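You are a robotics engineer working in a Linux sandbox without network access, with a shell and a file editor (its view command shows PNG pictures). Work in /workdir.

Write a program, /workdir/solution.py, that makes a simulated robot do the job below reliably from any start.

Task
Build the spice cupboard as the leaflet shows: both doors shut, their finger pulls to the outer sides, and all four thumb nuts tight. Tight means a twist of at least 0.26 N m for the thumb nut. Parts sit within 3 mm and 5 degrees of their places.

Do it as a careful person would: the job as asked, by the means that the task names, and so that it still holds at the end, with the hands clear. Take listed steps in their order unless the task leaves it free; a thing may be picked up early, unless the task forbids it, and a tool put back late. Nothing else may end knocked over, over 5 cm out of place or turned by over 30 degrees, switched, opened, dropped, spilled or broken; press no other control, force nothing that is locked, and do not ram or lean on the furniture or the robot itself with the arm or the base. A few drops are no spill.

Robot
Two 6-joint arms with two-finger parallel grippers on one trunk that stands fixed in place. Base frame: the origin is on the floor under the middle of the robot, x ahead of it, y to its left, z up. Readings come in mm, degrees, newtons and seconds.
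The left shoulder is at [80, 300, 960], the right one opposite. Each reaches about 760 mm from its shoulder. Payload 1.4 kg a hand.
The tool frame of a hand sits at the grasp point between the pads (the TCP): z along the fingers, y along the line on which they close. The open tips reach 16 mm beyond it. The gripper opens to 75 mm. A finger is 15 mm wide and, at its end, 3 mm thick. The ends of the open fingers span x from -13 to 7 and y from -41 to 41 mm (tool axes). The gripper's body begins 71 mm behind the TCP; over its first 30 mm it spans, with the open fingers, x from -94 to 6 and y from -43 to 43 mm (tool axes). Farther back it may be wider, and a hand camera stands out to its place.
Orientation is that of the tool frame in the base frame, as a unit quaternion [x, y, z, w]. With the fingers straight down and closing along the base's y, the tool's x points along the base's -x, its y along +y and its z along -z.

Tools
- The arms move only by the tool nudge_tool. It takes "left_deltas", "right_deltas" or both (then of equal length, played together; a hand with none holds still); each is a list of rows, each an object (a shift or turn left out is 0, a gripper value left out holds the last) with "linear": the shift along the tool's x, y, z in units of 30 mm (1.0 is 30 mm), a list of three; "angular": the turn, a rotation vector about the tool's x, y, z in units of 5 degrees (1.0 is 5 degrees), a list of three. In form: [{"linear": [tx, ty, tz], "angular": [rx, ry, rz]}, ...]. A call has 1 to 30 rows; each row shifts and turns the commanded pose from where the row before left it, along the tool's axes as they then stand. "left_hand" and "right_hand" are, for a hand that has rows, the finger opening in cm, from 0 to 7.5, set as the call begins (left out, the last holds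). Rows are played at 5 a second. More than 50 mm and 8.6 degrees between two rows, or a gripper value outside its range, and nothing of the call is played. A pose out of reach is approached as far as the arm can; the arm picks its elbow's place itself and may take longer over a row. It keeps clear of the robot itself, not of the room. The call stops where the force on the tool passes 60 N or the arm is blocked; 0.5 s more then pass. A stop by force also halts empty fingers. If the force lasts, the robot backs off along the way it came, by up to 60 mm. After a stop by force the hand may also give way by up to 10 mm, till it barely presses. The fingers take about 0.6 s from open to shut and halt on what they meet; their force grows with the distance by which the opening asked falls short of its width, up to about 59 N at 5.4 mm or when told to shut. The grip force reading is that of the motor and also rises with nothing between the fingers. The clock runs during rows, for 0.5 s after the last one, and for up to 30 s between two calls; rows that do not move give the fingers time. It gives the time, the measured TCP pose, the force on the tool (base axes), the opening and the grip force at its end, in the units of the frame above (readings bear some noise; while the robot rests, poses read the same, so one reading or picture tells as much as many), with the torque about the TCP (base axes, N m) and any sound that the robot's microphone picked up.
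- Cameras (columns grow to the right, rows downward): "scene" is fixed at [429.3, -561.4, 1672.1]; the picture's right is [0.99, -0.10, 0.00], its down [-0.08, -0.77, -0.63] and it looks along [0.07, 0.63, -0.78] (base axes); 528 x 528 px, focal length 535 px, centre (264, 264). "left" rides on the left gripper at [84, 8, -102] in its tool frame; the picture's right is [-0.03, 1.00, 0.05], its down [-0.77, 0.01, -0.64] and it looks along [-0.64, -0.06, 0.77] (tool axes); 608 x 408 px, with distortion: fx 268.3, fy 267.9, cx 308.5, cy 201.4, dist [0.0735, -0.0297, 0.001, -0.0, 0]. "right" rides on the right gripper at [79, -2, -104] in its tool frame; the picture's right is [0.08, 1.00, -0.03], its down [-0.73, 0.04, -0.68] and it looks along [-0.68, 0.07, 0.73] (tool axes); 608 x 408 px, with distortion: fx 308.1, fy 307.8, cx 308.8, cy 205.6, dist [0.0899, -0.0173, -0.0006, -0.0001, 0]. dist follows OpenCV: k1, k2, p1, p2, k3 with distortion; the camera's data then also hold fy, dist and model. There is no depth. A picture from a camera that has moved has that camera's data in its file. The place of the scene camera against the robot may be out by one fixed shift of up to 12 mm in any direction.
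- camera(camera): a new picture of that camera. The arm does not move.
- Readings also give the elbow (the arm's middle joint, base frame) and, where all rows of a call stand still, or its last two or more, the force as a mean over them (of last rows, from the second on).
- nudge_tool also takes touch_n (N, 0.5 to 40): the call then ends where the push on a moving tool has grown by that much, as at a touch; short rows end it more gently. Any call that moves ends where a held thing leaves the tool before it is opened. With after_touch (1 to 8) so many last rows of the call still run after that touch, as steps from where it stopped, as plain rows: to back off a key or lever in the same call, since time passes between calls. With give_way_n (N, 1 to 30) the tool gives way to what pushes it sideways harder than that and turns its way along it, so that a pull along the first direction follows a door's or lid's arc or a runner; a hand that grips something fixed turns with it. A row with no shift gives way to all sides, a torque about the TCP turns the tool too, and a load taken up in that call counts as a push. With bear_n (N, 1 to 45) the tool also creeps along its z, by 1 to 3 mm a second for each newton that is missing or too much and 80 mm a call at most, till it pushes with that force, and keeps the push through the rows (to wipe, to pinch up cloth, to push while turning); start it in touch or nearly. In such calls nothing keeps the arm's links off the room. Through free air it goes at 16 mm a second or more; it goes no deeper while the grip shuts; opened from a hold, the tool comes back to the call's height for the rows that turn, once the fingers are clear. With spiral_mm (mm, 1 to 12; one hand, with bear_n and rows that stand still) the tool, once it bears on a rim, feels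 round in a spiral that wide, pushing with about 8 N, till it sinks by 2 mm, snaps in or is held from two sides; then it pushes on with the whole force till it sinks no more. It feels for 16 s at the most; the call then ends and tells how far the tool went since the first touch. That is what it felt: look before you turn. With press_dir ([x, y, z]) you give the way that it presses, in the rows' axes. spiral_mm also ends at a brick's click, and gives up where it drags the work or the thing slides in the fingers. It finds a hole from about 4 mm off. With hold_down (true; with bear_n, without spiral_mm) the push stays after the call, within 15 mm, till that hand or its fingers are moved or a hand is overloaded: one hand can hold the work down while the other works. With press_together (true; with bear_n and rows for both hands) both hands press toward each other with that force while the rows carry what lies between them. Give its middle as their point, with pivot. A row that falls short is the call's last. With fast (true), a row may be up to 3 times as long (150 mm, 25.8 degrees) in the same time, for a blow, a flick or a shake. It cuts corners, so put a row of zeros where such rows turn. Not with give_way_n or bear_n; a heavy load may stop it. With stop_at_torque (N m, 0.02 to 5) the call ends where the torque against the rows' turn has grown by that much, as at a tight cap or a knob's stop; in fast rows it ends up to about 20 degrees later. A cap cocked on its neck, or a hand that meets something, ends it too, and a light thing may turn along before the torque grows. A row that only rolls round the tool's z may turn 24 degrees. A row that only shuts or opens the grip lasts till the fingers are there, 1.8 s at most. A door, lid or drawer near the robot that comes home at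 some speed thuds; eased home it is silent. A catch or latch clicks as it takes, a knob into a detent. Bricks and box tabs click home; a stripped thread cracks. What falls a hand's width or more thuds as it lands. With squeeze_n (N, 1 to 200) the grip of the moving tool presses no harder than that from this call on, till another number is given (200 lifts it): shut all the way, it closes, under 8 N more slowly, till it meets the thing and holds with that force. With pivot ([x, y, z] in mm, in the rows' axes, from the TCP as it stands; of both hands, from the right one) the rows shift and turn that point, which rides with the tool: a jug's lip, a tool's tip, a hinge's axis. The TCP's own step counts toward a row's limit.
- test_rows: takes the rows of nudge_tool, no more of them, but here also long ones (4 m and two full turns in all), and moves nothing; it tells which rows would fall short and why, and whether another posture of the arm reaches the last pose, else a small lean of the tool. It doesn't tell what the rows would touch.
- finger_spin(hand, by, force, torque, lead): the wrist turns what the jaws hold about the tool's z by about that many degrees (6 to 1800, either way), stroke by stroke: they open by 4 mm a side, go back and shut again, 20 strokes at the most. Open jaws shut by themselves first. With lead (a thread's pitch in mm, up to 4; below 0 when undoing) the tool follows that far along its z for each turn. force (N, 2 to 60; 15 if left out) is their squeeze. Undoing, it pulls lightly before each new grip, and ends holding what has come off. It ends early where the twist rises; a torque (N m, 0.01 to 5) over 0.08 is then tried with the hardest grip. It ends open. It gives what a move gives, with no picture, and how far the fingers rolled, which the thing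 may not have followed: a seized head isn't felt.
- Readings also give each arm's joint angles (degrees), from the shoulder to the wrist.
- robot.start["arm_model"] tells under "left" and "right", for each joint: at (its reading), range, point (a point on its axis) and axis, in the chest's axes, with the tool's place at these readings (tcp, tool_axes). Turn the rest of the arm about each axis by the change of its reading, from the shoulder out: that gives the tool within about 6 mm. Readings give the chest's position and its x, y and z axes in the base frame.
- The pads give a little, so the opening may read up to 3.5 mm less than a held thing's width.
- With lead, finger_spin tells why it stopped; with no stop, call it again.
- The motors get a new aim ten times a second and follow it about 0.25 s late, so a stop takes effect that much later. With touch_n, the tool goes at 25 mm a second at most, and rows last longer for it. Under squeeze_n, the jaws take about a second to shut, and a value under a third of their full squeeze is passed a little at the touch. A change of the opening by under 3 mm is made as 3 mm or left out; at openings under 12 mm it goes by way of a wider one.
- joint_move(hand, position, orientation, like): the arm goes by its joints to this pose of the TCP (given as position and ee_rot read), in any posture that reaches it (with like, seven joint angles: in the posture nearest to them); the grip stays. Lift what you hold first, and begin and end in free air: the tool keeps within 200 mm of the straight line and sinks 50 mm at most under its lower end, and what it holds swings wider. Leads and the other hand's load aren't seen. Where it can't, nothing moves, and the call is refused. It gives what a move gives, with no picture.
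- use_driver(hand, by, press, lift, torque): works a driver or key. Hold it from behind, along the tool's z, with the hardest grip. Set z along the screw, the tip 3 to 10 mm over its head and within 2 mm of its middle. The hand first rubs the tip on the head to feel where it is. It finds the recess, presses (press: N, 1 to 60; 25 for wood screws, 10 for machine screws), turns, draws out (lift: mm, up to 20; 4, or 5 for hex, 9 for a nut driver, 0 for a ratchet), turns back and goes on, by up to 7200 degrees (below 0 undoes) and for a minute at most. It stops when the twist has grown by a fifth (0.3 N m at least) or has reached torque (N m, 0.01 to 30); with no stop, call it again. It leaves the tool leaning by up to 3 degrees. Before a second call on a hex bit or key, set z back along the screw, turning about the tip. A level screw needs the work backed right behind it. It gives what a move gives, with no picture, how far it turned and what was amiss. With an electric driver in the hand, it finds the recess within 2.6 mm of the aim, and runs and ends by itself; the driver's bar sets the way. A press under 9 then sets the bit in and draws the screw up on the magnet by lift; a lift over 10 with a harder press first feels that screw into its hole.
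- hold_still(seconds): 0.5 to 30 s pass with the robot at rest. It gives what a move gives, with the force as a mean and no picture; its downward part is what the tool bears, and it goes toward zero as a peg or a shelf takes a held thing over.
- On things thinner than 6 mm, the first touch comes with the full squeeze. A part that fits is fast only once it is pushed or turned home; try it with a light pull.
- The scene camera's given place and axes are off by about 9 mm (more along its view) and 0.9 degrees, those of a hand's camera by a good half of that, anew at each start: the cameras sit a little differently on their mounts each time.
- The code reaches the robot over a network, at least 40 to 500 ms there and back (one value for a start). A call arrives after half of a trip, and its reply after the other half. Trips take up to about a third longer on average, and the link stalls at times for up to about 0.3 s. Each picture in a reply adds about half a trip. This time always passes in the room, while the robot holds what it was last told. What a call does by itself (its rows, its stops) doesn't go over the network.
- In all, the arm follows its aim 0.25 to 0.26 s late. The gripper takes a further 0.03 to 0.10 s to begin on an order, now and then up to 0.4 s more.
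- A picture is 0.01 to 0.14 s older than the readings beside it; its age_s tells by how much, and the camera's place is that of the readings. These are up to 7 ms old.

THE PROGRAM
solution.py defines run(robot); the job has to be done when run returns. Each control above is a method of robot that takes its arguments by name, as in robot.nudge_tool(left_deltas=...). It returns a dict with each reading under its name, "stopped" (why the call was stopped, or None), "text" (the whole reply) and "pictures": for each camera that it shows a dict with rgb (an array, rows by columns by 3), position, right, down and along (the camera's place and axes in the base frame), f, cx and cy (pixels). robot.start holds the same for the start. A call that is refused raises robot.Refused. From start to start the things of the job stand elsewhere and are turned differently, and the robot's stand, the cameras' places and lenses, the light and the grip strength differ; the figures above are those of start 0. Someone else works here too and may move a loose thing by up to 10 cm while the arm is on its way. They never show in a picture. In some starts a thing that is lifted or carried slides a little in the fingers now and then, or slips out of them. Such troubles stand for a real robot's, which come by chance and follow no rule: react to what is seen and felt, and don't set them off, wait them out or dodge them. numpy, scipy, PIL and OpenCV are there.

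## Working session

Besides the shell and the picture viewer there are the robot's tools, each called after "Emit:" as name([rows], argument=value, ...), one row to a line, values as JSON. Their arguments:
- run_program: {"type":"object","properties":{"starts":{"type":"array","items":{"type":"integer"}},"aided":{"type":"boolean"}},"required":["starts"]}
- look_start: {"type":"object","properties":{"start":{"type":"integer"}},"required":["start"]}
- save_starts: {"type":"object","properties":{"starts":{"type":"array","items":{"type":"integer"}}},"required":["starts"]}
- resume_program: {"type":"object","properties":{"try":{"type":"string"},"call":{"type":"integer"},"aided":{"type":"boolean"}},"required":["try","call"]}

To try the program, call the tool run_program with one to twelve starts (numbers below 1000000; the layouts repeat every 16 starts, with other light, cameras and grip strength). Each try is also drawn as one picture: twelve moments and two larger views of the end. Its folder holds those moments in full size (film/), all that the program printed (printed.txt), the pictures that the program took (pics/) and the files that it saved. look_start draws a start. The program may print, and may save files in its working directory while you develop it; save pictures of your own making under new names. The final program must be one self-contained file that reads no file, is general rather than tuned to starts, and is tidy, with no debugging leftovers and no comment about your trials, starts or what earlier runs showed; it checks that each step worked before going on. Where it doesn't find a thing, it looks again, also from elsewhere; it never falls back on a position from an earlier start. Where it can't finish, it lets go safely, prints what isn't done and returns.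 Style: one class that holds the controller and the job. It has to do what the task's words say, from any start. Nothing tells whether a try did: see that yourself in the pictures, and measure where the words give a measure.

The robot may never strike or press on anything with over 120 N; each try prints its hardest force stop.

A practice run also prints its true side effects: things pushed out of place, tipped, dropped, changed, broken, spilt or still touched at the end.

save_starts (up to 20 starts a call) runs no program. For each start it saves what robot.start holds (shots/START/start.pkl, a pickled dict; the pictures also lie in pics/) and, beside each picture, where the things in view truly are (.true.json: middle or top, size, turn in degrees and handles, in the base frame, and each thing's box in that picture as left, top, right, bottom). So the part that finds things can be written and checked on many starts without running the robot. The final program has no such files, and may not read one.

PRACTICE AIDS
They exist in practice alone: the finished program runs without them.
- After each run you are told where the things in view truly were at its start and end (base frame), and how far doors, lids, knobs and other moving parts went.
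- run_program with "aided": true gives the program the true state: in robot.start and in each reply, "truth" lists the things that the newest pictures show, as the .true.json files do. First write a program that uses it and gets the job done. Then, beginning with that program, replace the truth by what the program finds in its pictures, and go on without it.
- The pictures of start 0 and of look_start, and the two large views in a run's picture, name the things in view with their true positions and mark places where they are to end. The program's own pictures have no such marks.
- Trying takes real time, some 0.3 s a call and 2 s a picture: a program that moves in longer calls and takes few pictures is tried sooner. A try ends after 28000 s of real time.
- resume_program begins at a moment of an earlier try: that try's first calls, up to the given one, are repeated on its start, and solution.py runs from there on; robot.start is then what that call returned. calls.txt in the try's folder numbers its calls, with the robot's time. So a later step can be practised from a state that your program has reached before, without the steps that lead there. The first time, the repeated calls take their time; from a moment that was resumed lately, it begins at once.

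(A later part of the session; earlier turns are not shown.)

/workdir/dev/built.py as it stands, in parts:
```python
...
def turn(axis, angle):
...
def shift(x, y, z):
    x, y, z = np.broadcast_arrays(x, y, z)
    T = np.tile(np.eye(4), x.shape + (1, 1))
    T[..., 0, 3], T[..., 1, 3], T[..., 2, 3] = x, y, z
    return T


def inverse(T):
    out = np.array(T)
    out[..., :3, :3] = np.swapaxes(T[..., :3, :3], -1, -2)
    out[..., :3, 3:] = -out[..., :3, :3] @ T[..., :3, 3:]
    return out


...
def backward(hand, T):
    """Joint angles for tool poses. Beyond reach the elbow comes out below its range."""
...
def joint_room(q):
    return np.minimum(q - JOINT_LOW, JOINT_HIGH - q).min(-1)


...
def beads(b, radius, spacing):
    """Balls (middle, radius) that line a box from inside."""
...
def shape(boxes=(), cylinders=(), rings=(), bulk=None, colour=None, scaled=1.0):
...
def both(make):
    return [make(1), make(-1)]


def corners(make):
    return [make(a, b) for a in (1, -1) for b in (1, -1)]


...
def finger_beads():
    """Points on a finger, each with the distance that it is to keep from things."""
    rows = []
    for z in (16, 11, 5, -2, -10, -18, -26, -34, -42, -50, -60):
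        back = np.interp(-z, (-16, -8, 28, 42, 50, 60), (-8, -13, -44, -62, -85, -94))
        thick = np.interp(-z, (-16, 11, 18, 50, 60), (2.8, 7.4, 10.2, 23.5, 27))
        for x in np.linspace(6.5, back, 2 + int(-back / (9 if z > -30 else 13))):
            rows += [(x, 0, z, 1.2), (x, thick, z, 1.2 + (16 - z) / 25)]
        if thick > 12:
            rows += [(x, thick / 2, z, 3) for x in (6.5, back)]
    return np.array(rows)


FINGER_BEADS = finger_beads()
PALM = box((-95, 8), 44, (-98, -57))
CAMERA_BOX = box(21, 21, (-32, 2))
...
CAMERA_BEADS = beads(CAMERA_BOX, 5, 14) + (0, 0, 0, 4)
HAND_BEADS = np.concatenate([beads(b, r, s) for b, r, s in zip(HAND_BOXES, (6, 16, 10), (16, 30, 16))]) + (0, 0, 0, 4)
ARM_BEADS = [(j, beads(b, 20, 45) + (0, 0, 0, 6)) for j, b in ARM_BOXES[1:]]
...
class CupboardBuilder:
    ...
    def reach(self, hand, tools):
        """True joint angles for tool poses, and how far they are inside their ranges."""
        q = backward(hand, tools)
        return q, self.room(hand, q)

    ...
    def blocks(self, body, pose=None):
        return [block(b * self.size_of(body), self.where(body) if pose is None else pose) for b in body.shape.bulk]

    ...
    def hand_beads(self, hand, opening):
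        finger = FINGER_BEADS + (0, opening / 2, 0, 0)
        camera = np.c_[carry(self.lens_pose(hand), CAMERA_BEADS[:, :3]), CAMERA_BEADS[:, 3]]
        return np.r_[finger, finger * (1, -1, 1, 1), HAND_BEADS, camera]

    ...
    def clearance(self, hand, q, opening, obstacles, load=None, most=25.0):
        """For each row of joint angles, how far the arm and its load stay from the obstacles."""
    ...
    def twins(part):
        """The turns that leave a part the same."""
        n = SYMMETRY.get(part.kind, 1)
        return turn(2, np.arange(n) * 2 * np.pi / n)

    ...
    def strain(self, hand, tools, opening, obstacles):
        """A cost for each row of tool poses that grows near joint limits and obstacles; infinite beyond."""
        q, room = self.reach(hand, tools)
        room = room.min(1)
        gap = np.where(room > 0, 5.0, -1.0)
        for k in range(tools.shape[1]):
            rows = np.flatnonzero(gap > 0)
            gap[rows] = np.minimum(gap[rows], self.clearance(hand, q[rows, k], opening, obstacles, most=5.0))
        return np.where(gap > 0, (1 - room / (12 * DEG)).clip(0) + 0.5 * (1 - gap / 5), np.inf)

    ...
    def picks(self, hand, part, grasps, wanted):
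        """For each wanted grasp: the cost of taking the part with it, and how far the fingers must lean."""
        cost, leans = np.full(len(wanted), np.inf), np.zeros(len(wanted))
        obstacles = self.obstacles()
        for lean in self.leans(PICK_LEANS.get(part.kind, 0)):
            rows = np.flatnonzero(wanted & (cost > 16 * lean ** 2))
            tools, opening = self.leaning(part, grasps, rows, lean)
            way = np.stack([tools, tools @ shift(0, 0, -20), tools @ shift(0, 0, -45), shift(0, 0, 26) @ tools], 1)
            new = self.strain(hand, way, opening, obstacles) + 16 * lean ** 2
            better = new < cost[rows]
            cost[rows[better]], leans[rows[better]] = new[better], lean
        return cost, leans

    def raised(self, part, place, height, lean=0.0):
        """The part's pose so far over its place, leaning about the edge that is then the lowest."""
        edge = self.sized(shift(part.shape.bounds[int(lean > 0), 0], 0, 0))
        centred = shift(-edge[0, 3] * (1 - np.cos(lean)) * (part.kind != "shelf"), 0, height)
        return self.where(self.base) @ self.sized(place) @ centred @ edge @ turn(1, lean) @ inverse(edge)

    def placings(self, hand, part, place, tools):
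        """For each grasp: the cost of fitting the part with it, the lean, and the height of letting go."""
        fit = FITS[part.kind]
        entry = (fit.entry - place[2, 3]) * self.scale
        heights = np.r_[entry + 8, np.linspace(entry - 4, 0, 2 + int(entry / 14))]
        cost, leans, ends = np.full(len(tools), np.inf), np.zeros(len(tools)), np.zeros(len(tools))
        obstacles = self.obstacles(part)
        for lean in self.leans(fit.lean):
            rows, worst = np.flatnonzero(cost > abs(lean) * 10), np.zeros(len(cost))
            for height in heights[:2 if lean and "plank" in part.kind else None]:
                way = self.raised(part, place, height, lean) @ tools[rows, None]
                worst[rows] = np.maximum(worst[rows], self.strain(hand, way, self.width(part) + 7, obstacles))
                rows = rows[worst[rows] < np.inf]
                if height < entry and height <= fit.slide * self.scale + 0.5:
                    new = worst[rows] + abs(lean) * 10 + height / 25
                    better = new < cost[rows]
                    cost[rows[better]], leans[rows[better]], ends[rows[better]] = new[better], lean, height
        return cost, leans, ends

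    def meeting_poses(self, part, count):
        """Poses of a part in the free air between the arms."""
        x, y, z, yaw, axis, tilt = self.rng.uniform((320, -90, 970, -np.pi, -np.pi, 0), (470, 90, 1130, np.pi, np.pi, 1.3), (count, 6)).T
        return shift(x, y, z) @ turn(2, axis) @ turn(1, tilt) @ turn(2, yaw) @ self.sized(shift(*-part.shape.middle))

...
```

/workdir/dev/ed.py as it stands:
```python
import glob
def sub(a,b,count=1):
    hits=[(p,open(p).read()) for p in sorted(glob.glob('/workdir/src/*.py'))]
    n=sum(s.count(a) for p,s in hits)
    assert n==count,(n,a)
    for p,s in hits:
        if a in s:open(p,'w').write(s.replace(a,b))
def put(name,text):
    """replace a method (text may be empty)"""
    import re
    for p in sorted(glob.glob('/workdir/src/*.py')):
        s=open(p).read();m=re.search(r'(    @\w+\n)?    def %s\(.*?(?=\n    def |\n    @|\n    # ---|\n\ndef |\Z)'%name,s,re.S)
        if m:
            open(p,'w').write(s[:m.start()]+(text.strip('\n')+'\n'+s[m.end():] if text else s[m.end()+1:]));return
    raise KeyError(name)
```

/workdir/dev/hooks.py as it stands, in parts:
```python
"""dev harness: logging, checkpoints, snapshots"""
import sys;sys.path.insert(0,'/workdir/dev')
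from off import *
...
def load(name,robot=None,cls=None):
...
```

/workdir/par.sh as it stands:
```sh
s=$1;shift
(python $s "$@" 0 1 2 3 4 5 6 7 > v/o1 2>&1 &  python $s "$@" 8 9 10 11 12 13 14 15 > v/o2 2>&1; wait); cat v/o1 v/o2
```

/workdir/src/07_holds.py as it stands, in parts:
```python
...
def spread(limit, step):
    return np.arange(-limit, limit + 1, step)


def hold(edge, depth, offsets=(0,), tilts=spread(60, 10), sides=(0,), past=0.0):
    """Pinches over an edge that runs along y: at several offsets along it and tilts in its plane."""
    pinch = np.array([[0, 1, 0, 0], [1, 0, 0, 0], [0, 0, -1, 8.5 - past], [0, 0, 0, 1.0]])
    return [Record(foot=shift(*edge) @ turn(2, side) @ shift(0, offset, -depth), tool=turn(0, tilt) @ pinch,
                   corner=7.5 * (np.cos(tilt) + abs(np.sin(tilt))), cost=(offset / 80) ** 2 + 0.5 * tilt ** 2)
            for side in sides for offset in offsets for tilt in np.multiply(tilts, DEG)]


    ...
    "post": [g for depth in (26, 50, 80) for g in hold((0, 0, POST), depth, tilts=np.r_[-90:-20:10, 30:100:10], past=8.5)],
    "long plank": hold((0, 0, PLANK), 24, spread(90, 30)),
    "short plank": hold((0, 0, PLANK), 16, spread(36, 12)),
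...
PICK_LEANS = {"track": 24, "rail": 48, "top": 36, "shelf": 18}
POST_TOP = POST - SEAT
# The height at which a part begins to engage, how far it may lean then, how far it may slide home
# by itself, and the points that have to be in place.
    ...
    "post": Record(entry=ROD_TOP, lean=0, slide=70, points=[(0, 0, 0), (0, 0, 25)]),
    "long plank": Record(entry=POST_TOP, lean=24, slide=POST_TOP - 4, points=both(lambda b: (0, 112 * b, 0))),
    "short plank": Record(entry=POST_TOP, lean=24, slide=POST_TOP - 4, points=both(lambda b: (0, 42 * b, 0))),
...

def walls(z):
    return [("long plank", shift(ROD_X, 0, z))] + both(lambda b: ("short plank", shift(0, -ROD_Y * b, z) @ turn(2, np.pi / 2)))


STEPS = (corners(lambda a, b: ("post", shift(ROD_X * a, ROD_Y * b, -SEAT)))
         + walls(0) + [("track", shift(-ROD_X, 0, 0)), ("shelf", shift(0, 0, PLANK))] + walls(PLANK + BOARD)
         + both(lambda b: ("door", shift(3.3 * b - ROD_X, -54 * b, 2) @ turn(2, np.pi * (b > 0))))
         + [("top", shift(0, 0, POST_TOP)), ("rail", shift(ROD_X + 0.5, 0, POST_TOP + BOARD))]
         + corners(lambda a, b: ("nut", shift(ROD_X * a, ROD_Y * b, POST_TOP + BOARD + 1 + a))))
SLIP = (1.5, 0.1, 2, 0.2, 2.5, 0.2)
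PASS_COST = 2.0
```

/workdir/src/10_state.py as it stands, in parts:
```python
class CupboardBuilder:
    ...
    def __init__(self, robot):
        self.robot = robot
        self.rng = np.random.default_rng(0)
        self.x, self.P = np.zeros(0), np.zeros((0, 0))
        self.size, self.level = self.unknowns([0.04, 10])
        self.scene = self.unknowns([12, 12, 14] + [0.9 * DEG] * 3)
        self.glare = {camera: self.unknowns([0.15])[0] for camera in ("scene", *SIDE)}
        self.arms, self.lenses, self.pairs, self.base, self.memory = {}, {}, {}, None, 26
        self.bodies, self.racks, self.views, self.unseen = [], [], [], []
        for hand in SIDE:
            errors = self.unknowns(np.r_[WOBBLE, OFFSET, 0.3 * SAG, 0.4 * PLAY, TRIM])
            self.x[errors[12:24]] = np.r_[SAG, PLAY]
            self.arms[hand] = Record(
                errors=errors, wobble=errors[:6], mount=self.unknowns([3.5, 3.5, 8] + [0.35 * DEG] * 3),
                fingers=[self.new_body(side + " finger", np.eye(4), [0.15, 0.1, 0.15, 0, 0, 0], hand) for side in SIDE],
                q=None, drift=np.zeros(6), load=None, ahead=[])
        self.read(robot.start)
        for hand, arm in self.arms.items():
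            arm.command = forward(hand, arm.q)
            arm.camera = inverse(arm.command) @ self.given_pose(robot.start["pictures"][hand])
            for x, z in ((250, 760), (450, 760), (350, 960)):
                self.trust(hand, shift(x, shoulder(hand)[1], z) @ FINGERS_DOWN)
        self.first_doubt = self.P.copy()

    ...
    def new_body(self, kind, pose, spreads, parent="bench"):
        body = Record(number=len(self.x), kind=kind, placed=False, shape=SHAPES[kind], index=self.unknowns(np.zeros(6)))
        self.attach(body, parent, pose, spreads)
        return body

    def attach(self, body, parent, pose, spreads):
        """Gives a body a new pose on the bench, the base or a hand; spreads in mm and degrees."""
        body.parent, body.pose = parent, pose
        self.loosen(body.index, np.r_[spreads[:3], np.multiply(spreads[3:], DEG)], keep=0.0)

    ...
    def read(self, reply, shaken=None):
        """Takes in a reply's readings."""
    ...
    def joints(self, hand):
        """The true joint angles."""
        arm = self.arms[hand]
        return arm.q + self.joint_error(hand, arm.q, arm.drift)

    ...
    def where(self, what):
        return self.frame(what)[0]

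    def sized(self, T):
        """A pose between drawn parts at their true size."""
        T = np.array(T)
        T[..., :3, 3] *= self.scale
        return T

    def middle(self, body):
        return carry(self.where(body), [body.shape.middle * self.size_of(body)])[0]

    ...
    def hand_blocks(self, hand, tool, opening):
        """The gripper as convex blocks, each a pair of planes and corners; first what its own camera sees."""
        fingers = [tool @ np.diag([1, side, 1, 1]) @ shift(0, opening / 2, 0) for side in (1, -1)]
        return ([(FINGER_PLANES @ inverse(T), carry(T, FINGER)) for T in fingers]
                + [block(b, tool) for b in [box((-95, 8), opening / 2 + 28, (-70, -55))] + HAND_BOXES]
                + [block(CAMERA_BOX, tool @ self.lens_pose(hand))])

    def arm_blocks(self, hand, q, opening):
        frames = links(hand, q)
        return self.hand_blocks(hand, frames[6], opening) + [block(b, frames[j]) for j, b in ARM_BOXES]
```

View /workdir/v/a.png

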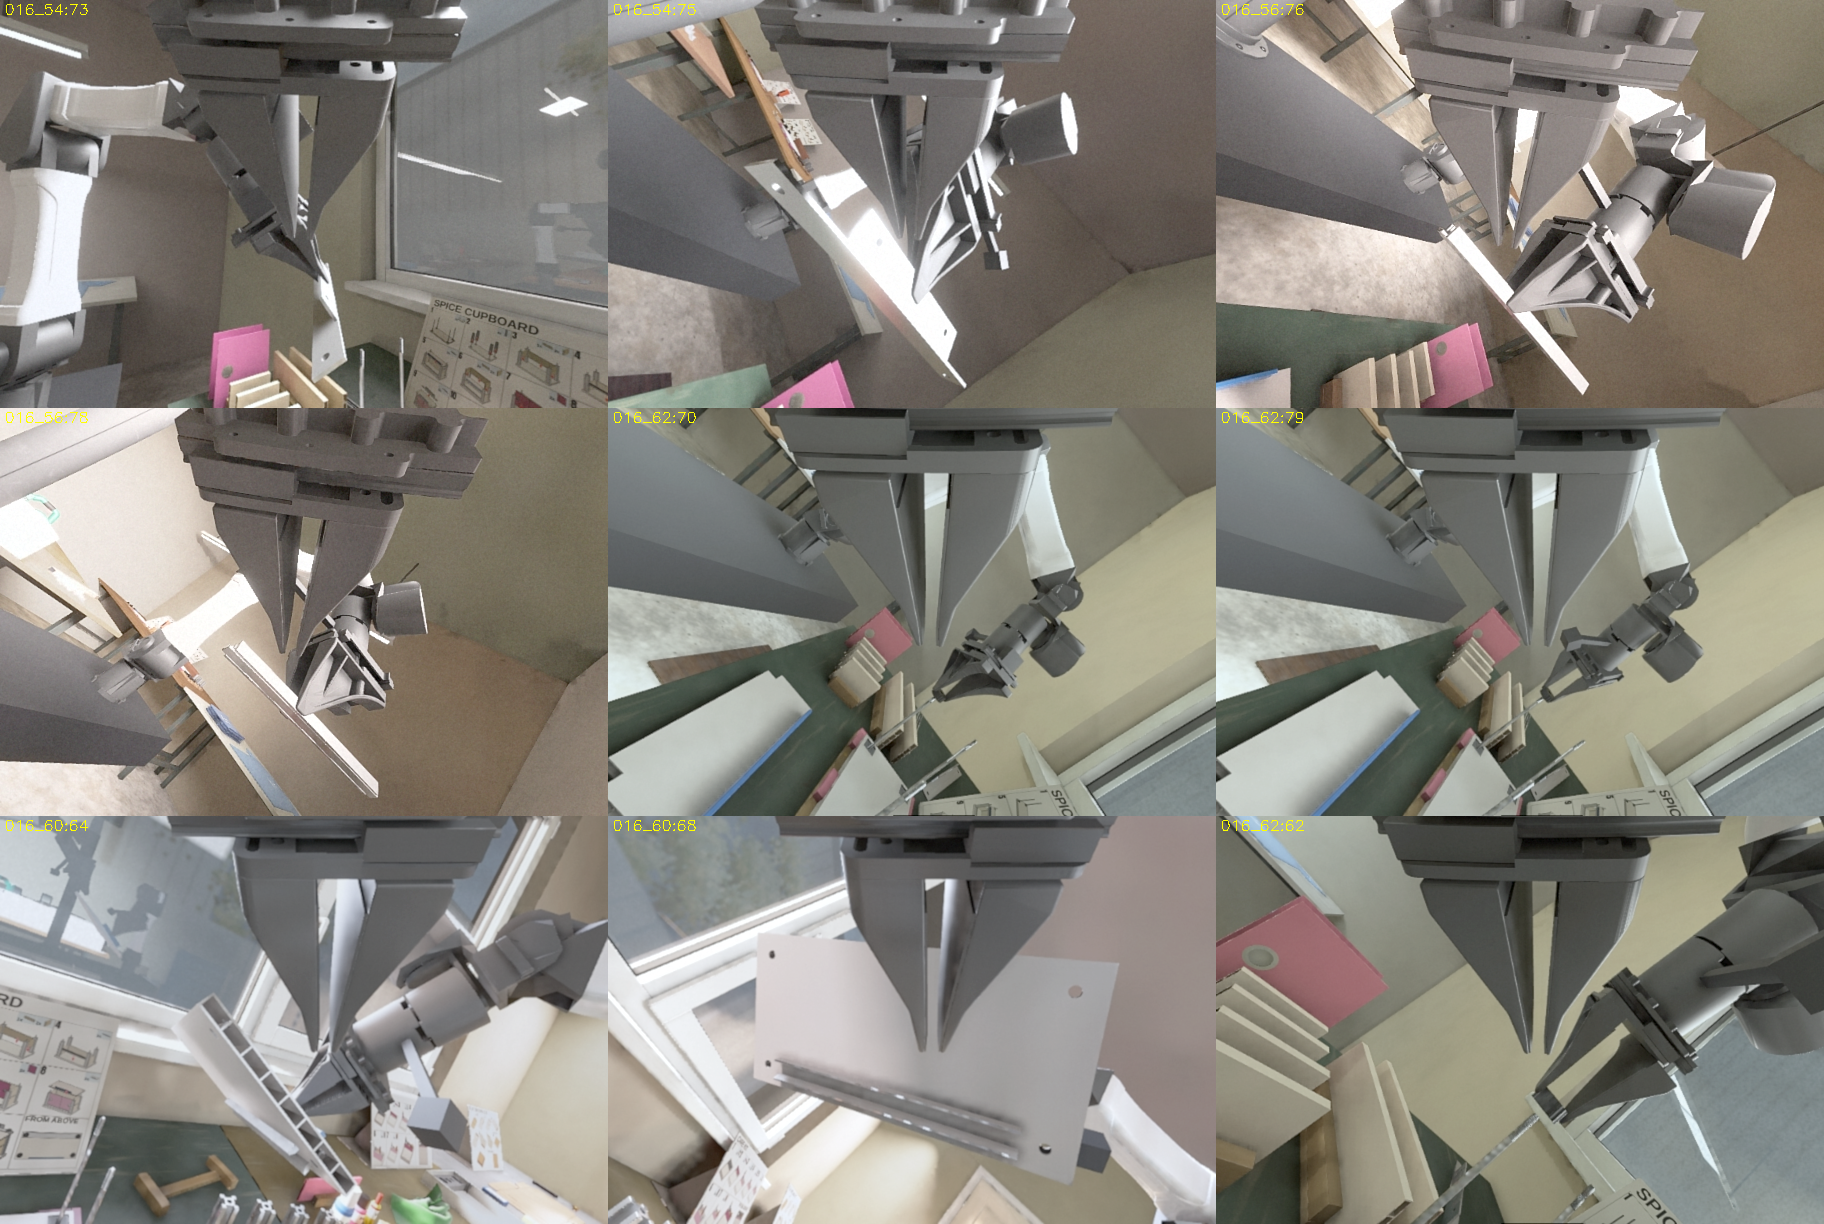

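```bash
cd /workdir && python - <<'EOF'
import sys,re;sys.path.insert(0,'/workdir/dev')
from ed import *
s=open('src/07_holds.py').read()
a,b=s.index('def hold('),s.index('POST_TOP =')
s=s[:a]+'''def hold(edge, depth, width, offsets=(0,), tilts=spread(60, 10), sides=(0, np.pi), past=0.0, leans=(0, 0), cost=0.0, fits=True):
    """Pinches along x over an edge that runs along y, at several offsets along it and tilts in its plane.

    Where the part lies loose, the fingers may lean across the edge; it turns as they shut.
    """
    pinch = np.array([[0, 1, 0, 0], [1, 0, 0, 0], [0, 0, -1, 8.5 - past], [0, 0, 0, 1.0]])
    return [dict(foot=edge @ shift(0, offset, -depth), depth=depth, width=width, leans=leans, fits=fits,
                 rest=shift(0, 0, 7.5 * (np.cos(tilt) + abs(np.sin(tilt)))) @ turn(2, side) @ turn(0, tilt) @ pinch,
                 cost=cost + (offset / 80) ** 2 + 0.5 * tilt ** 2)
            for side in sides for offset in offsets for tilt in np.multiply(tilts, DEG)]


def plank_holds(half, depths, offsets):
    over = [hold(shift(0, 0, PLANK), depth, 10, offsets, sides=(0,), cost=k) for k, depth in enumerate(depths)]
    return (sum(over, []) + hold(shift(0, half, 31) @ turn(0, -np.pi / 2), 20, 10, (0,), FEW_TILTS, fits=False, cost=half / 60)
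            + hold(shift(5, 0, 31) @ SIDEWAYS, 8.5, PLANK, offsets[2:-2], spread(45, 15), cost=0.7))


def board_holds(back, half):
    edges = both(lambda b: shift(0, half * b, 5) @ turn(2, b * np.pi / 2)) + [shift(back, y, 5) for y in (-60, 0, 60)]
    return sum((hold(edge @ SIDEWAYS, 28, BOARD, tilts=FEW_TILTS, fits=False, cost=1.0) for edge in edges), [])


SIDEWAYS = turn(1, np.pi / 2)
FEW_TILTS = spread(60, 20)
HOLDS = {
    "post": sum((hold(shift(0, 0, POST), depth, 24, (0,), np.r_[-90:-20:10, 30:100:10], (0,), past=8.5) for depth in (26, 50, 80)), []),
    "long plank": plank_holds(112.5, (24,), spread(90, 30)),
    "short plank": plank_holds(42.5, (16, 10), spread(36, 12)),
    "track": hold(shift(0, 0, 12), 9.5, 16.6, spread(90, 30), sides=(0,), leans=(-12, 12))
    + hold(shift(7.15, 0, 12), 9.5, 2.3, spread(60, 30), spread(20, 10), leans=(42, 54), fits=False),
    "shelf": hold(shift(-35, 0, 26), 13, 5, spread(81, 27), leans=(-18, 18)) + board_holds(55, 125),
    "door": hold(shift(0, 0, DOOR), 22, 4, spread(45, 15))
    + sum(both(lambda b: hold(shift(0, 58.75 * b, 65) @ turn(0, -b * np.pi / 2), 22, 4, (-35, 35), FEW_TILTS, fits=False)), []),
    "top": hold(shift(-64.5, 0, 26), 13, 5, spread(66, 22), leans=(-42, 42)) + board_holds(68, 138),
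    "rail": hold(shift(12.5, 0, 28), 21, 2, spread(66, 22), leans=(-48, 48))
    + hold(shift(-13.5, 0, 1) @ inverse(SIDEWAYS), 18, 2, spread(90, 45), FEW_TILTS, fits=False, cost=0.5),
    "nut": hold(shift(0, 0, NUT), 9.5, 25, tilts=spread(80, 10), sides=(0,)),
}
'''+s[b:]
s=s.replace('entry=POST_TOP, lean=24,','entry=POST_TOP, lean=6,').replace('SLIP = (1.5, 0.1, 2, 0.2, 2.5, 0.2)','SLIP = (2.5, 0.1, 2.5, 0.2, 3, 0.2)')
open('src/07_holds.py','w').write(s)
sub('''-42, -50, -60):''','''-42, -50, -58, -66):''')
sub('1.2 + (16 - z) / 25','1.2 + (16 - z) / 40')
sub('PALM = box((-95, 8), 44, (-98, -57))','PALM = box((-95, 8), 44, (-98, -70))')
sub('''HAND_BEADS = np.concatenate([beads(b, r, s) for b, r, s in zip(HAND_BOXES, (6, 16, 10), (16, 30, 16))]) + (0, 0, 0, 4)''','''HAND_BEADS = np.concatenate([beads(b, r, s) for b, r, s in zip(HAND_BOXES + [box((-95, 8), 6, (-69, -57))],
                                                                (6, 16, 10, 6), (16, 30, 16, 12))]) + (0, 0, 0, 3)''')
EOF
cat > src/40_plan.py <<'EOF'

    # ------------------------------------------------------------ planning

    @staticmethod
    def twins(part):
        """The turns that leave a part the same."""
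        n = SYMMETRY.get(part.kind, 1)
        return turn(2, np.arange(n) * 2 * np.pi / n)

    def grasps(self, part):
        """All ways to hold a part, and which pairs of them let the left hand pass it to the right."""
        if part.kind not in self.holds:
            twins = self.twins(part)
            holds = HOLDS[part.kind] * len(twins)
            g = self.holds[part.kind] = Record(**{key: np.array([h[key] for h in holds]) for key in holds[0]})
            g.foot = twins.repeat(len(holds) // len(twins), 0) @ self.sized(g.foot)
            g.tools, g.width, g.depth = g.foot @ g.rest, g.width * self.scale, g.depth * self.scale
            g.pairs = self.passable(part, "left", g.tools, g.width)
        return self.holds[part.kind]

    def strain(self, hand, tools, openings, obstacles, slack=0.0):
        """A cost for each row of tool poses that grows near joint limits and obstacles; infinite beyond."""
        q, room = self.reach(hand, tools)
        room = room.min(1) + slack * DEG
        gap = np.where(room > 0, 5.0, -1.0)
        for k, opening in itertools.product(range(tools.shape[1]), np.unique(openings)):
            rows = np.flatnonzero((gap > 0) & (openings == opening))
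            gap[rows] = np.minimum(gap[rows], slack + self.clearance(hand, q[rows, k], opening, obstacles, most=5.0))
        return np.where(gap > 0, (1 - room / (12 * DEG)).clip(0) + 0.8 * (1 - gap / 5), np.inf)

    @staticmethod
    def leans(limit):
        return sorted(spread(limit, 6) * DEG, key=abs)

    def leaning(self, part, k, lean):
        """For grasps with leaning fingers: the tool's pose, its opening, and how much of the edge it gets."""
        g, side = self.grasps(part), np.copysign(1, lean)
        near = 6 * max(0, 1 - abs(lean) / (45 * DEG))
        opening = g.width[k] * np.cos(lean) + g.depth[k] * abs(np.sin(lean)) + near + 6
        slanted = shift(side * g.width[k] / 2, 0, 0) @ turn(1, lean) @ shift(side * (near - opening / 2), 0, 0)
        return (self.where(part) @ g.foot[k] @ slanted @ g.rest[k], opening,
                g.depth[k] * np.cos(lean) - g.width[k] * abs(np.sin(lean)))

    def picks(self, hand, part, wanted):
        """For each wanted grasp: the cost of taking the part with it, and how far the fingers must lean."""
        g, obstacles = self.grasps(part), self.obstacles(part.kind == "track" and part)
        cost, leans = np.full(len(wanted), np.inf), np.zeros(len(wanted))
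        for lean in self.leans(g.leans.max()):
            rows = np.flatnonzero(wanted & (cost > 12 * lean ** 2) & (np.abs(np.clip(lean, *g.leans.T * DEG) - lean) < DEG))
            tools, openings, bite = self.leaning(part, rows, lean)
            tools = shift(0, 0, min(2.0, 7 * abs(lean))) @ tools
            way = np.stack([tools, tools @ shift(0, 0, -20), tools @ shift(0, 0, -45), shift(0, 0, 26) @ tools], 1)
            new = self.strain(hand, way, openings, obstacles) + 12 * lean ** 2 + 15 / bite - 15 / g.depth[rows]
            better = new < cost[rows]
            cost[rows[better]], leans[rows[better]] = new[better], lean
        return cost, leans

    def raised(self, part, place, height, lean=0.0):
        """The part's pose so far over its place, leaning about the edge that is then the lowest."""
        edge = self.sized(shift(part.shape.bounds[int(lean > 0), 0], 0, 0))
        centred = shift(-edge[0, 3] * (1 - np.cos(lean)) * (part.kind != "shelf"), 0, height)
        return self.where(self.base) @ self.sized(place) @ centred @ edge @ turn(1, lean) @ inverse(edge)

    def placings(self, hand, part, place, tools, widths, slack=0.0):
        """For each grasp: the cost of fitting the part with it, the lean, and the height of letting go."""
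        fit = FITS[part.kind]
        entry = (fit.entry - place[2, 3]) * self.scale
        heights = np.r_[entry + 8, np.linspace(entry - 8, 0, 2 + int(entry / 14))]
        cost, leans, ends = np.full(len(tools), np.inf), np.zeros(len(tools)), np.zeros(len(tools))
        obstacles = self.obstacles(part)
        stations = shift(0, (0, -DOOR_AJAR)[:1 + (part.kind == "door")], 0)
        for lean in self.leans(fit.lean):
            rows, worst = np.flatnonzero(cost > abs(lean) * fit.lean_cost), np.zeros(len(cost))
            for height in heights[:2 if lean and "plank" in part.kind else None]:
                way = self.raised(part, place, height, lean) @ stations @ tools[rows, None]
                worst[rows] = np.maximum(worst[rows], self.strain(hand, way, widths[rows] + 7, obstacles, slack))
                rows = rows[worst[rows] < np.inf]
                if height < entry and height <= fit.slide * self.scale + 0.5:
                    new = worst[rows] + abs(lean) * fit.lean_cost + height / 25 + (height / 70) ** 2
                    better = new < cost[rows]
                    cost[rows[better]], leans[rows[better]], ends[rows[better]] = new[better], lean, height
        return cost, leans, ends

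    def prospects(self, part, place):
        """For each hand and grasp, the cost of getting the part to its place, passing it on where that helps."""
        g, onward = self.grasps(part), {}
        for hand in SIDE:
            cost = np.full(len(g.cost), np.inf)
            cost[g.fits] = self.placings(hand, part, place, g.tools[g.fits], g.width[g.fits])[0]
            onward[hand] = g.cost + np.resize(cost.reshape(len(self.twins(part)), -1).min(0), len(cost))
        for hand, pairs in 3 * [("left", g.pairs), ("right", g.pairs.T)]:
            onward[hand] = np.minimum(onward[hand], np.where(pairs, onward[OTHER[hand]], np.inf).min(1) + PASS_COST + g.cost / 2)
        return onward

    def best_pick(self, parts, onward):
        options = []
        for hand, part in itertools.product(SIDE, parts):
            picking, leans = self.picks(hand, part, onward[hand] < np.inf)
            x, y, _ = self.middle(part)
            total = picking + onward[hand] + abs(y) / 1000 - x / 50 * (part.kind == "long plank")
            options.append(Record(cost=total.min(), hand=hand, part=part, k=total.argmin(), lean=leans[total.argmin()]))
        return min(options, key=lambda option: option.cost)

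    def best_fit(self, hand, place):
        """How a hand best fits its load, held as it is."""
        part, twins = self.arms[hand].load, self.twins(self.arms[hand].load)
        cost, leans, ends = self.placings(hand, part, place, twins @ self.held(hand), np.full(len(twins), self.arms[hand].opening), 1.5)
        k = cost.argmin()
        return Record(cost=cost[k], twin=twins[k], lean=leans[k], end=ends[k])

    def held(self, hand):
        """The tool's pose as seen from its load."""
        return inverse(self.where(self.arms[hand].load)) @ self.where(hand)

    def meeting_poses(self, part, count):
        """Poses of a part in the free air between the arms."""
        x, y, z, yaw, axis, tilt = self.rng.uniform((300, -110, 960, -np.pi, -np.pi, 0), (470, 110, 1140, np.pi, np.pi, 1.5), (count, 6)).T
        return shift(x, y, z) @ turn(2, axis) @ turn(1, tilt) @ turn(2, yaw) @ self.sized(shift(*-part.shape.middle))

    def passable(self, part, giver, tools, widths):
        """For each of the giver's grasps, those with which the other hand can take the part over."""
        g, poses = self.holds[part.kind], self.meeting_poses(part, 1500)
        able = [np.array([joint_room(backward(hand, poses @ tool)) > 10 * DEG for tool in choice], np.float32)
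                for hand, choice in ((giver, tools), (OTHER[giver], g.tools))]
        good = able[0] @ able[1].T > 3
        for width in np.unique(g.width):
            balls = self.hand_beads(OTHER[giver], width + 12)
            good &= (g.width != width) | (self.gap(balls, g.tools, self.blocks(part, np.eye(4)), 1.0) > 0)
            for row, tool, own in zip(good, tools, widths):
                k = np.flatnonzero(row & (g.width == width))
                row[k] = self.gap(balls, inverse(tool) @ g.tools[k], self.hand_blocks(giver, np.eye(4), own + 10), 6.0) > 5
        return good

    def meeting(self, giver, k):
        """The giver's joint angles for passing its load into this grasp, or None."""
        taker, part = OTHER[giver], self.arms[giver].load
        g, poses, obstacles = self.grasps(part), self.meeting_poses(part, 12000), self.obstacles()
        backs = shift(0, 0, (0, -25, -60))
        giving, room = self.reach(giver, poses[:, None] @ self.held(giver) @ backs)
        taking, other_room = self.reach(taker, poses[:, None] @ g.tools[k] @ backs)
        room = np.minimum(room, other_room).min(1)
        cost = (np.linalg.norm((giving[:, 0] - self.joints(giver)) * LEVERS, axis=1) / 1500
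                - room.clip(None, 16 * DEG) / (8 * DEG) - poses[:, 2, 2])
        opening = self.arms[giver].opening + 10
        for i in sorted(np.flatnonzero(room > 2 * DEG), key=cost.item)[:60]:
            if (self.clearance(giver, giving[i], opening, obstacles, part).min() > 15
                    and self.clearance(taker, taking[i], g.width[k] + 12, obstacles).min() > 15
                    and self.clearance(taker, taking[i], g.width[k] + 12, self.arm_blocks(giver, giving[i, 0], opening)).min() > 3):
                return giving[i, 0]
        return None
EOF
python - <<'EOF'
import sys;sys.path.insert(0,'/workdir/dev')
from ed import *
sub("self.lenses, self.pairs,","self.lenses, self.holds,")
s=open('/workdir/src/07_holds.py').read()
a,b=s.index('# The height at which'),s.index('def walls')
s=s[:a]+'''

def fitting(entry, points, slide=0.0, lean=0, lean_cost=10.0):
    """The height at which a part engages, the points that do, how far it may slide home and how far lean."""
    return Record(entry=entry, points=np.array(points, float), slide=slide, lean=lean, lean_cost=lean_cost)


FITS = {
    "post": fitting(ROD_TOP, [(0, 0, 0)], 70),
    "long plank": fitting(POST_TOP, both(lambda b: (0, 112 * b, 0)), POST_TOP, 6, 25),
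    "short plank": fitting(POST_TOP, both(lambda b: (0, 42 * b, 0)), POST_TOP, 6, 25),
    "track": fitting(POST_TOP, both(lambda b: (0, 112 * b, 0)), 15, 30, 6),
    "shelf": fitting(POST_TOP, both(lambda b: (0, 120 * b, 0)), 0, 12, 25),
    "door": fitting(12, both(lambda b: (0, 58 * b, 0))),
    "top": fitting(ROD_TOP, corners(lambda a, b: (ROD_X * a, ROD_Y * b, 0)), 20, 6, 35),
    "rail": fitting(ROD_TOP, both(lambda b: (-0.5, ROD_Y * b, 0)), 10, 24, 16),
    "nut": fitting(ROD_TOP, [(0, 0, 0)], 10),
}


'''+s[b:]+'DOOR_AJAR = 10.0\n'
open('/workdir/src/07_holds.py','w').write(s)
EOF
cd /workdir; cat > t24.py <<'EOF'
"""planner feasibility over all layouts"""
import sys;sys.path.insert(0,'dev')
from hooks import *
TR=pickle.load(open('v/truths.pkl','rb'))
def world(n):
    c=load(f'v/w{n}.pkl');c.holds={};c.views=c.views[-1:]
    c.bodies=[b for b in c.bodies if b.kind!='track']
    for t in TR[n]:
        if t['name']=='double track':c.bodies.append(c.new_body('track',shift(*t['centre'][:2],0)@turn(2,(t['yaw']+90)*DEG),[1]*6))
    nuts=[b for b in c.bodies if b.kind=='nut']
    for i in range(4-len(nuts)):c.bodies.append(c.new_body('nut',nuts[0].pose,[1]*6))
    return c
def chain(c,p,place,on):
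    hand,k,g=p.hand,p.k,c.grasps(p.part);s=hand[0]+('%+.0f'%(p.lean/DEG) if p.lean else '');tw=c.twins(p.part)
    for _ in range(6):
        cost,lean,end=c.placings(hand,p.part,place,tw@g.tools[k],np.full(len(tw),g.width[k]));j=cost.argmin()
        if g.fits[k] and cost[j]+g.cost[k]<on[hand][k]+.01:return s+'='*int(g.width[k]>50)+(' L%.0f'%(lean[j]/DEG) if lean[j] else '')+(' d%.0f'%end[j] if end[j] else '')
        P=g.pairs;k=np.where((P if hand=='left' else P.T)[k],on[OTHER[hand]],np.inf).argmin();hand=OTHER[hand];s+=hand[0]
if __name__=='__main__':
  only=[a for a in sys.argv[1:] if not a.isdigit()]
  for n in [int(a) for a in sys.argv[1:] if a.isdigit()]:
    c=world(n);out=[];t=time.time()
    for kind,place in STEPS:
        parts=[b for b in c.bodies if b.kind==kind and not b.placed];part=max(parts,key=lambda b:c.middle(b)[0])
        if not only or kind[:3] in only:
            on=c.prospects(part,place);p=c.best_pick(parts,on);part=p.part
            if p.cost<np.inf:out.append('%s:%s'%(kind[:3],chain(c,p,place,on)))
            else:
                g=c.grasps(part);out.append(kind[:3].upper()+':X('+''.join(h[0] for h in SIDE if any(np.isfinite(c.picks(h,b,g.cost>=0)[0]).any() for b in parts))+'>'+''.join(h[0] for h in SIDE if np.isfinite(c.placings(h,p.part,place,g.tools[g.fits],g.width[g.fits])[0]).any())+')')
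        part.placed=True;c.attach(part,c.base,c.sized(place),[.1]*6)
    print(n,'%.0fs'%(time.time()-t),'|'.join(out),flush=True)
EOF
./par.sh t24.py
```

```text
0 17s pos:l|pos:r d51|pos:l|pos:r|lon:lr= d37|sho:lr= d24|sho:l d37|tra:l L-18 d12|she:l-6|lon:lr= d52|sho:lr= d21|sho:l|doo:lrl|doo:l|top:rlrl|rai:l-12rl L-18|nut:l d3|NUT:X(lr>lr)|nut:l d4|nut:r d4
1 17s pos:l d25|pos:r|pos:r|pos:r|lon:lr= d36|sho:lr= d36|sho:l d36|tra:l-6|she:l+12|lon:lr d11|sho:lr d11|sho:l|doo:lrl|doo:l|top:r+30|rai:l-18r|nut:l d4|nut:r d4|nut:r d5|nut:r d5
2 17s pos:l|pos:r d13|pos:l|pos:r|lon:lr= d37|sho:lr= d37|sho:l d49|tra:l+42rl L-12 d12|she:l-6 L-6|lon:lr= d53|sho:lr= d21|sho:l d11|doo:lrl|doo:l|top:r-6l|rai:l-18 L-6|nut:l d4|nut:l d4|nut:l d4|nut:r d4
3 17s pos:l|pos:r|pos:l|pos:r|lon:lr= d35|sho:lr= d24|sho:lr= d35|TRA:X(>lr)|she:l-6|lon:l d20|sho:lr|sho:l d10|doo:lrl|doo:l|top:r|rai:l-18 L-12|nut:l d3|nut:r d3|nut:l d4|nut:r d4
4 17s pos:l|pos:r|pos:l|pos:r|lon:lr= d36|sho:r d72|sho:l d36|tra:l+6 L-12 d12|she:r-6|lon:lr= d51|sho:lr= d20|sho:lr d20|doo:lrl|doo:l|top:r-6|rai:l+12 L-24|nut:l d3|nut:r d3|nut:r d4|nut:r d4
5 17s pos:l|pos:l|pos:l|pos:r|lon:l|sho:lr= d51|sho:lr= d38|tra:lr L-18 d13|she:l+6|lon:l|sho:lr d11|sho:lrl|doo:l|doo:l|top:l-12|rai:l|nut:l d4|nut:l d4|nut:l d5|nut:r d5
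6 16s pos:l d25|pos:r d25|pos:rl|pos:r|lon:lr= d40|sho:lr= d40|sho:l d40|tra:l+6|she:l-6|lon:lr= d34|sho:lr d11|sho:l|doo:lrl|doo:l|top:r-12l|rai:l-24 L-24|nut:l d4|nut:r d4|nut:r d5|nut:r d5
7 16s pos:l d13|pos:r|pos:rl|pos:r|lon:lr= d38|sho:lr= d25|sho:l d51|tra:l+6 L-24 d13|she:r-6lr|lon:lr= d44|sho:lr d11|sho:l|doo:lrlr|doo:l|top:r|RAI:X(>r)|nut:l d4|nut:r d4|nut:l d5|nut:r d5
8 18s pos:l|pos:r|pos:l|pos:r|lon:lr= d35|sho:l d59|sho:l d24|tra:l+42rl L-12 d12|she:r-6|lon:lr|sho:l|sho:l d10|doo:l|doo:l|top:r+30lr|rai:l-30rlr|nut:l d3|nut:r d3|nut:l d4|nut:r d4
9 18s pos:l|pos:l|pos:l|pos:r|lon:l d35|sho:lr= d24|sho:lr= d35|tra:l L-12 d12|she:l-6|lon:lrl|sho:lr|sho:lr|doo:lrl|doo:l|top:r+6l|rai:l-12|nut:l d3|nut:r d3|nut:r d4|nut:r d4
10 17s pos:l d26|pos:r d13|pos:l|pos:r|lon:lr= d36|sho:r d73|sho:l d24|tra:l+42rl L-6|she:r-6|lon:lr d11|sho:lr d11|sho:l|doo:lrl|doo:l|top:rlr|rai:l-24r L-6|nut:l d4|nut:r d4|nut:r d5|nut:r d5
11 17s pos:l d13|pos:l|pos:l|pos:l|lon:lr= d37|sho:l d37|sho:l d24|tra:l|she:l|lon:lrl|sho:lr d12|sho:l d23|doo:l|doo:l|top:r|rai:l-24 L-12|nut:l d4|nut:l d4|nut:l d5|nut:r d5
12 18s pos:l|pos:l|pos:l|pos:r|lon:l d12|sho:lr= d49|sho:lr= d37|tra:l L-12 d12|she:l-6|lon:l|sho:lr d10|sho:lrl|doo:lrl|doo:l|top:l-12|rai:l|nut:l d3|nut:l d3|nut:l d4|nut:r d4
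13 17s pos:l|pos:r|pos:l|pos:r|lon:l d36|sho:lr= d24|sho:lr= d36|tra:l L-12 d12|she:r-6|lon:l|sho:lr|sho:lr|doo:lrl|doo:l|top:r|rai:l+6|nut:l d3|nut:r d3|nut:r d4|nut:r d4
14 17s pos:l|pos:l|pos:l|pos:l|lon:l|sho:l d25|sho:l d74|tra:l d12|she:l|lon:l|sho:lr= d21|sho:lrl|doo:l|doo:l|top:rl|rai:l+18|nut:l d4|nut:l d4|nut:l d5|nut:l d5
15 17s pos:l|pos:r d13|pos:r|pos:r|lon:l d61|sho:lr= d37|sho:lr= d37|tra:l|she:l-6|lon:l|sho:lr|sho:lr d12|doo:lrl|doo:l|TOP:X(>lr)|rai:l|nut:l d4|nut:r d4|nut:r d5|nut:r d5
```

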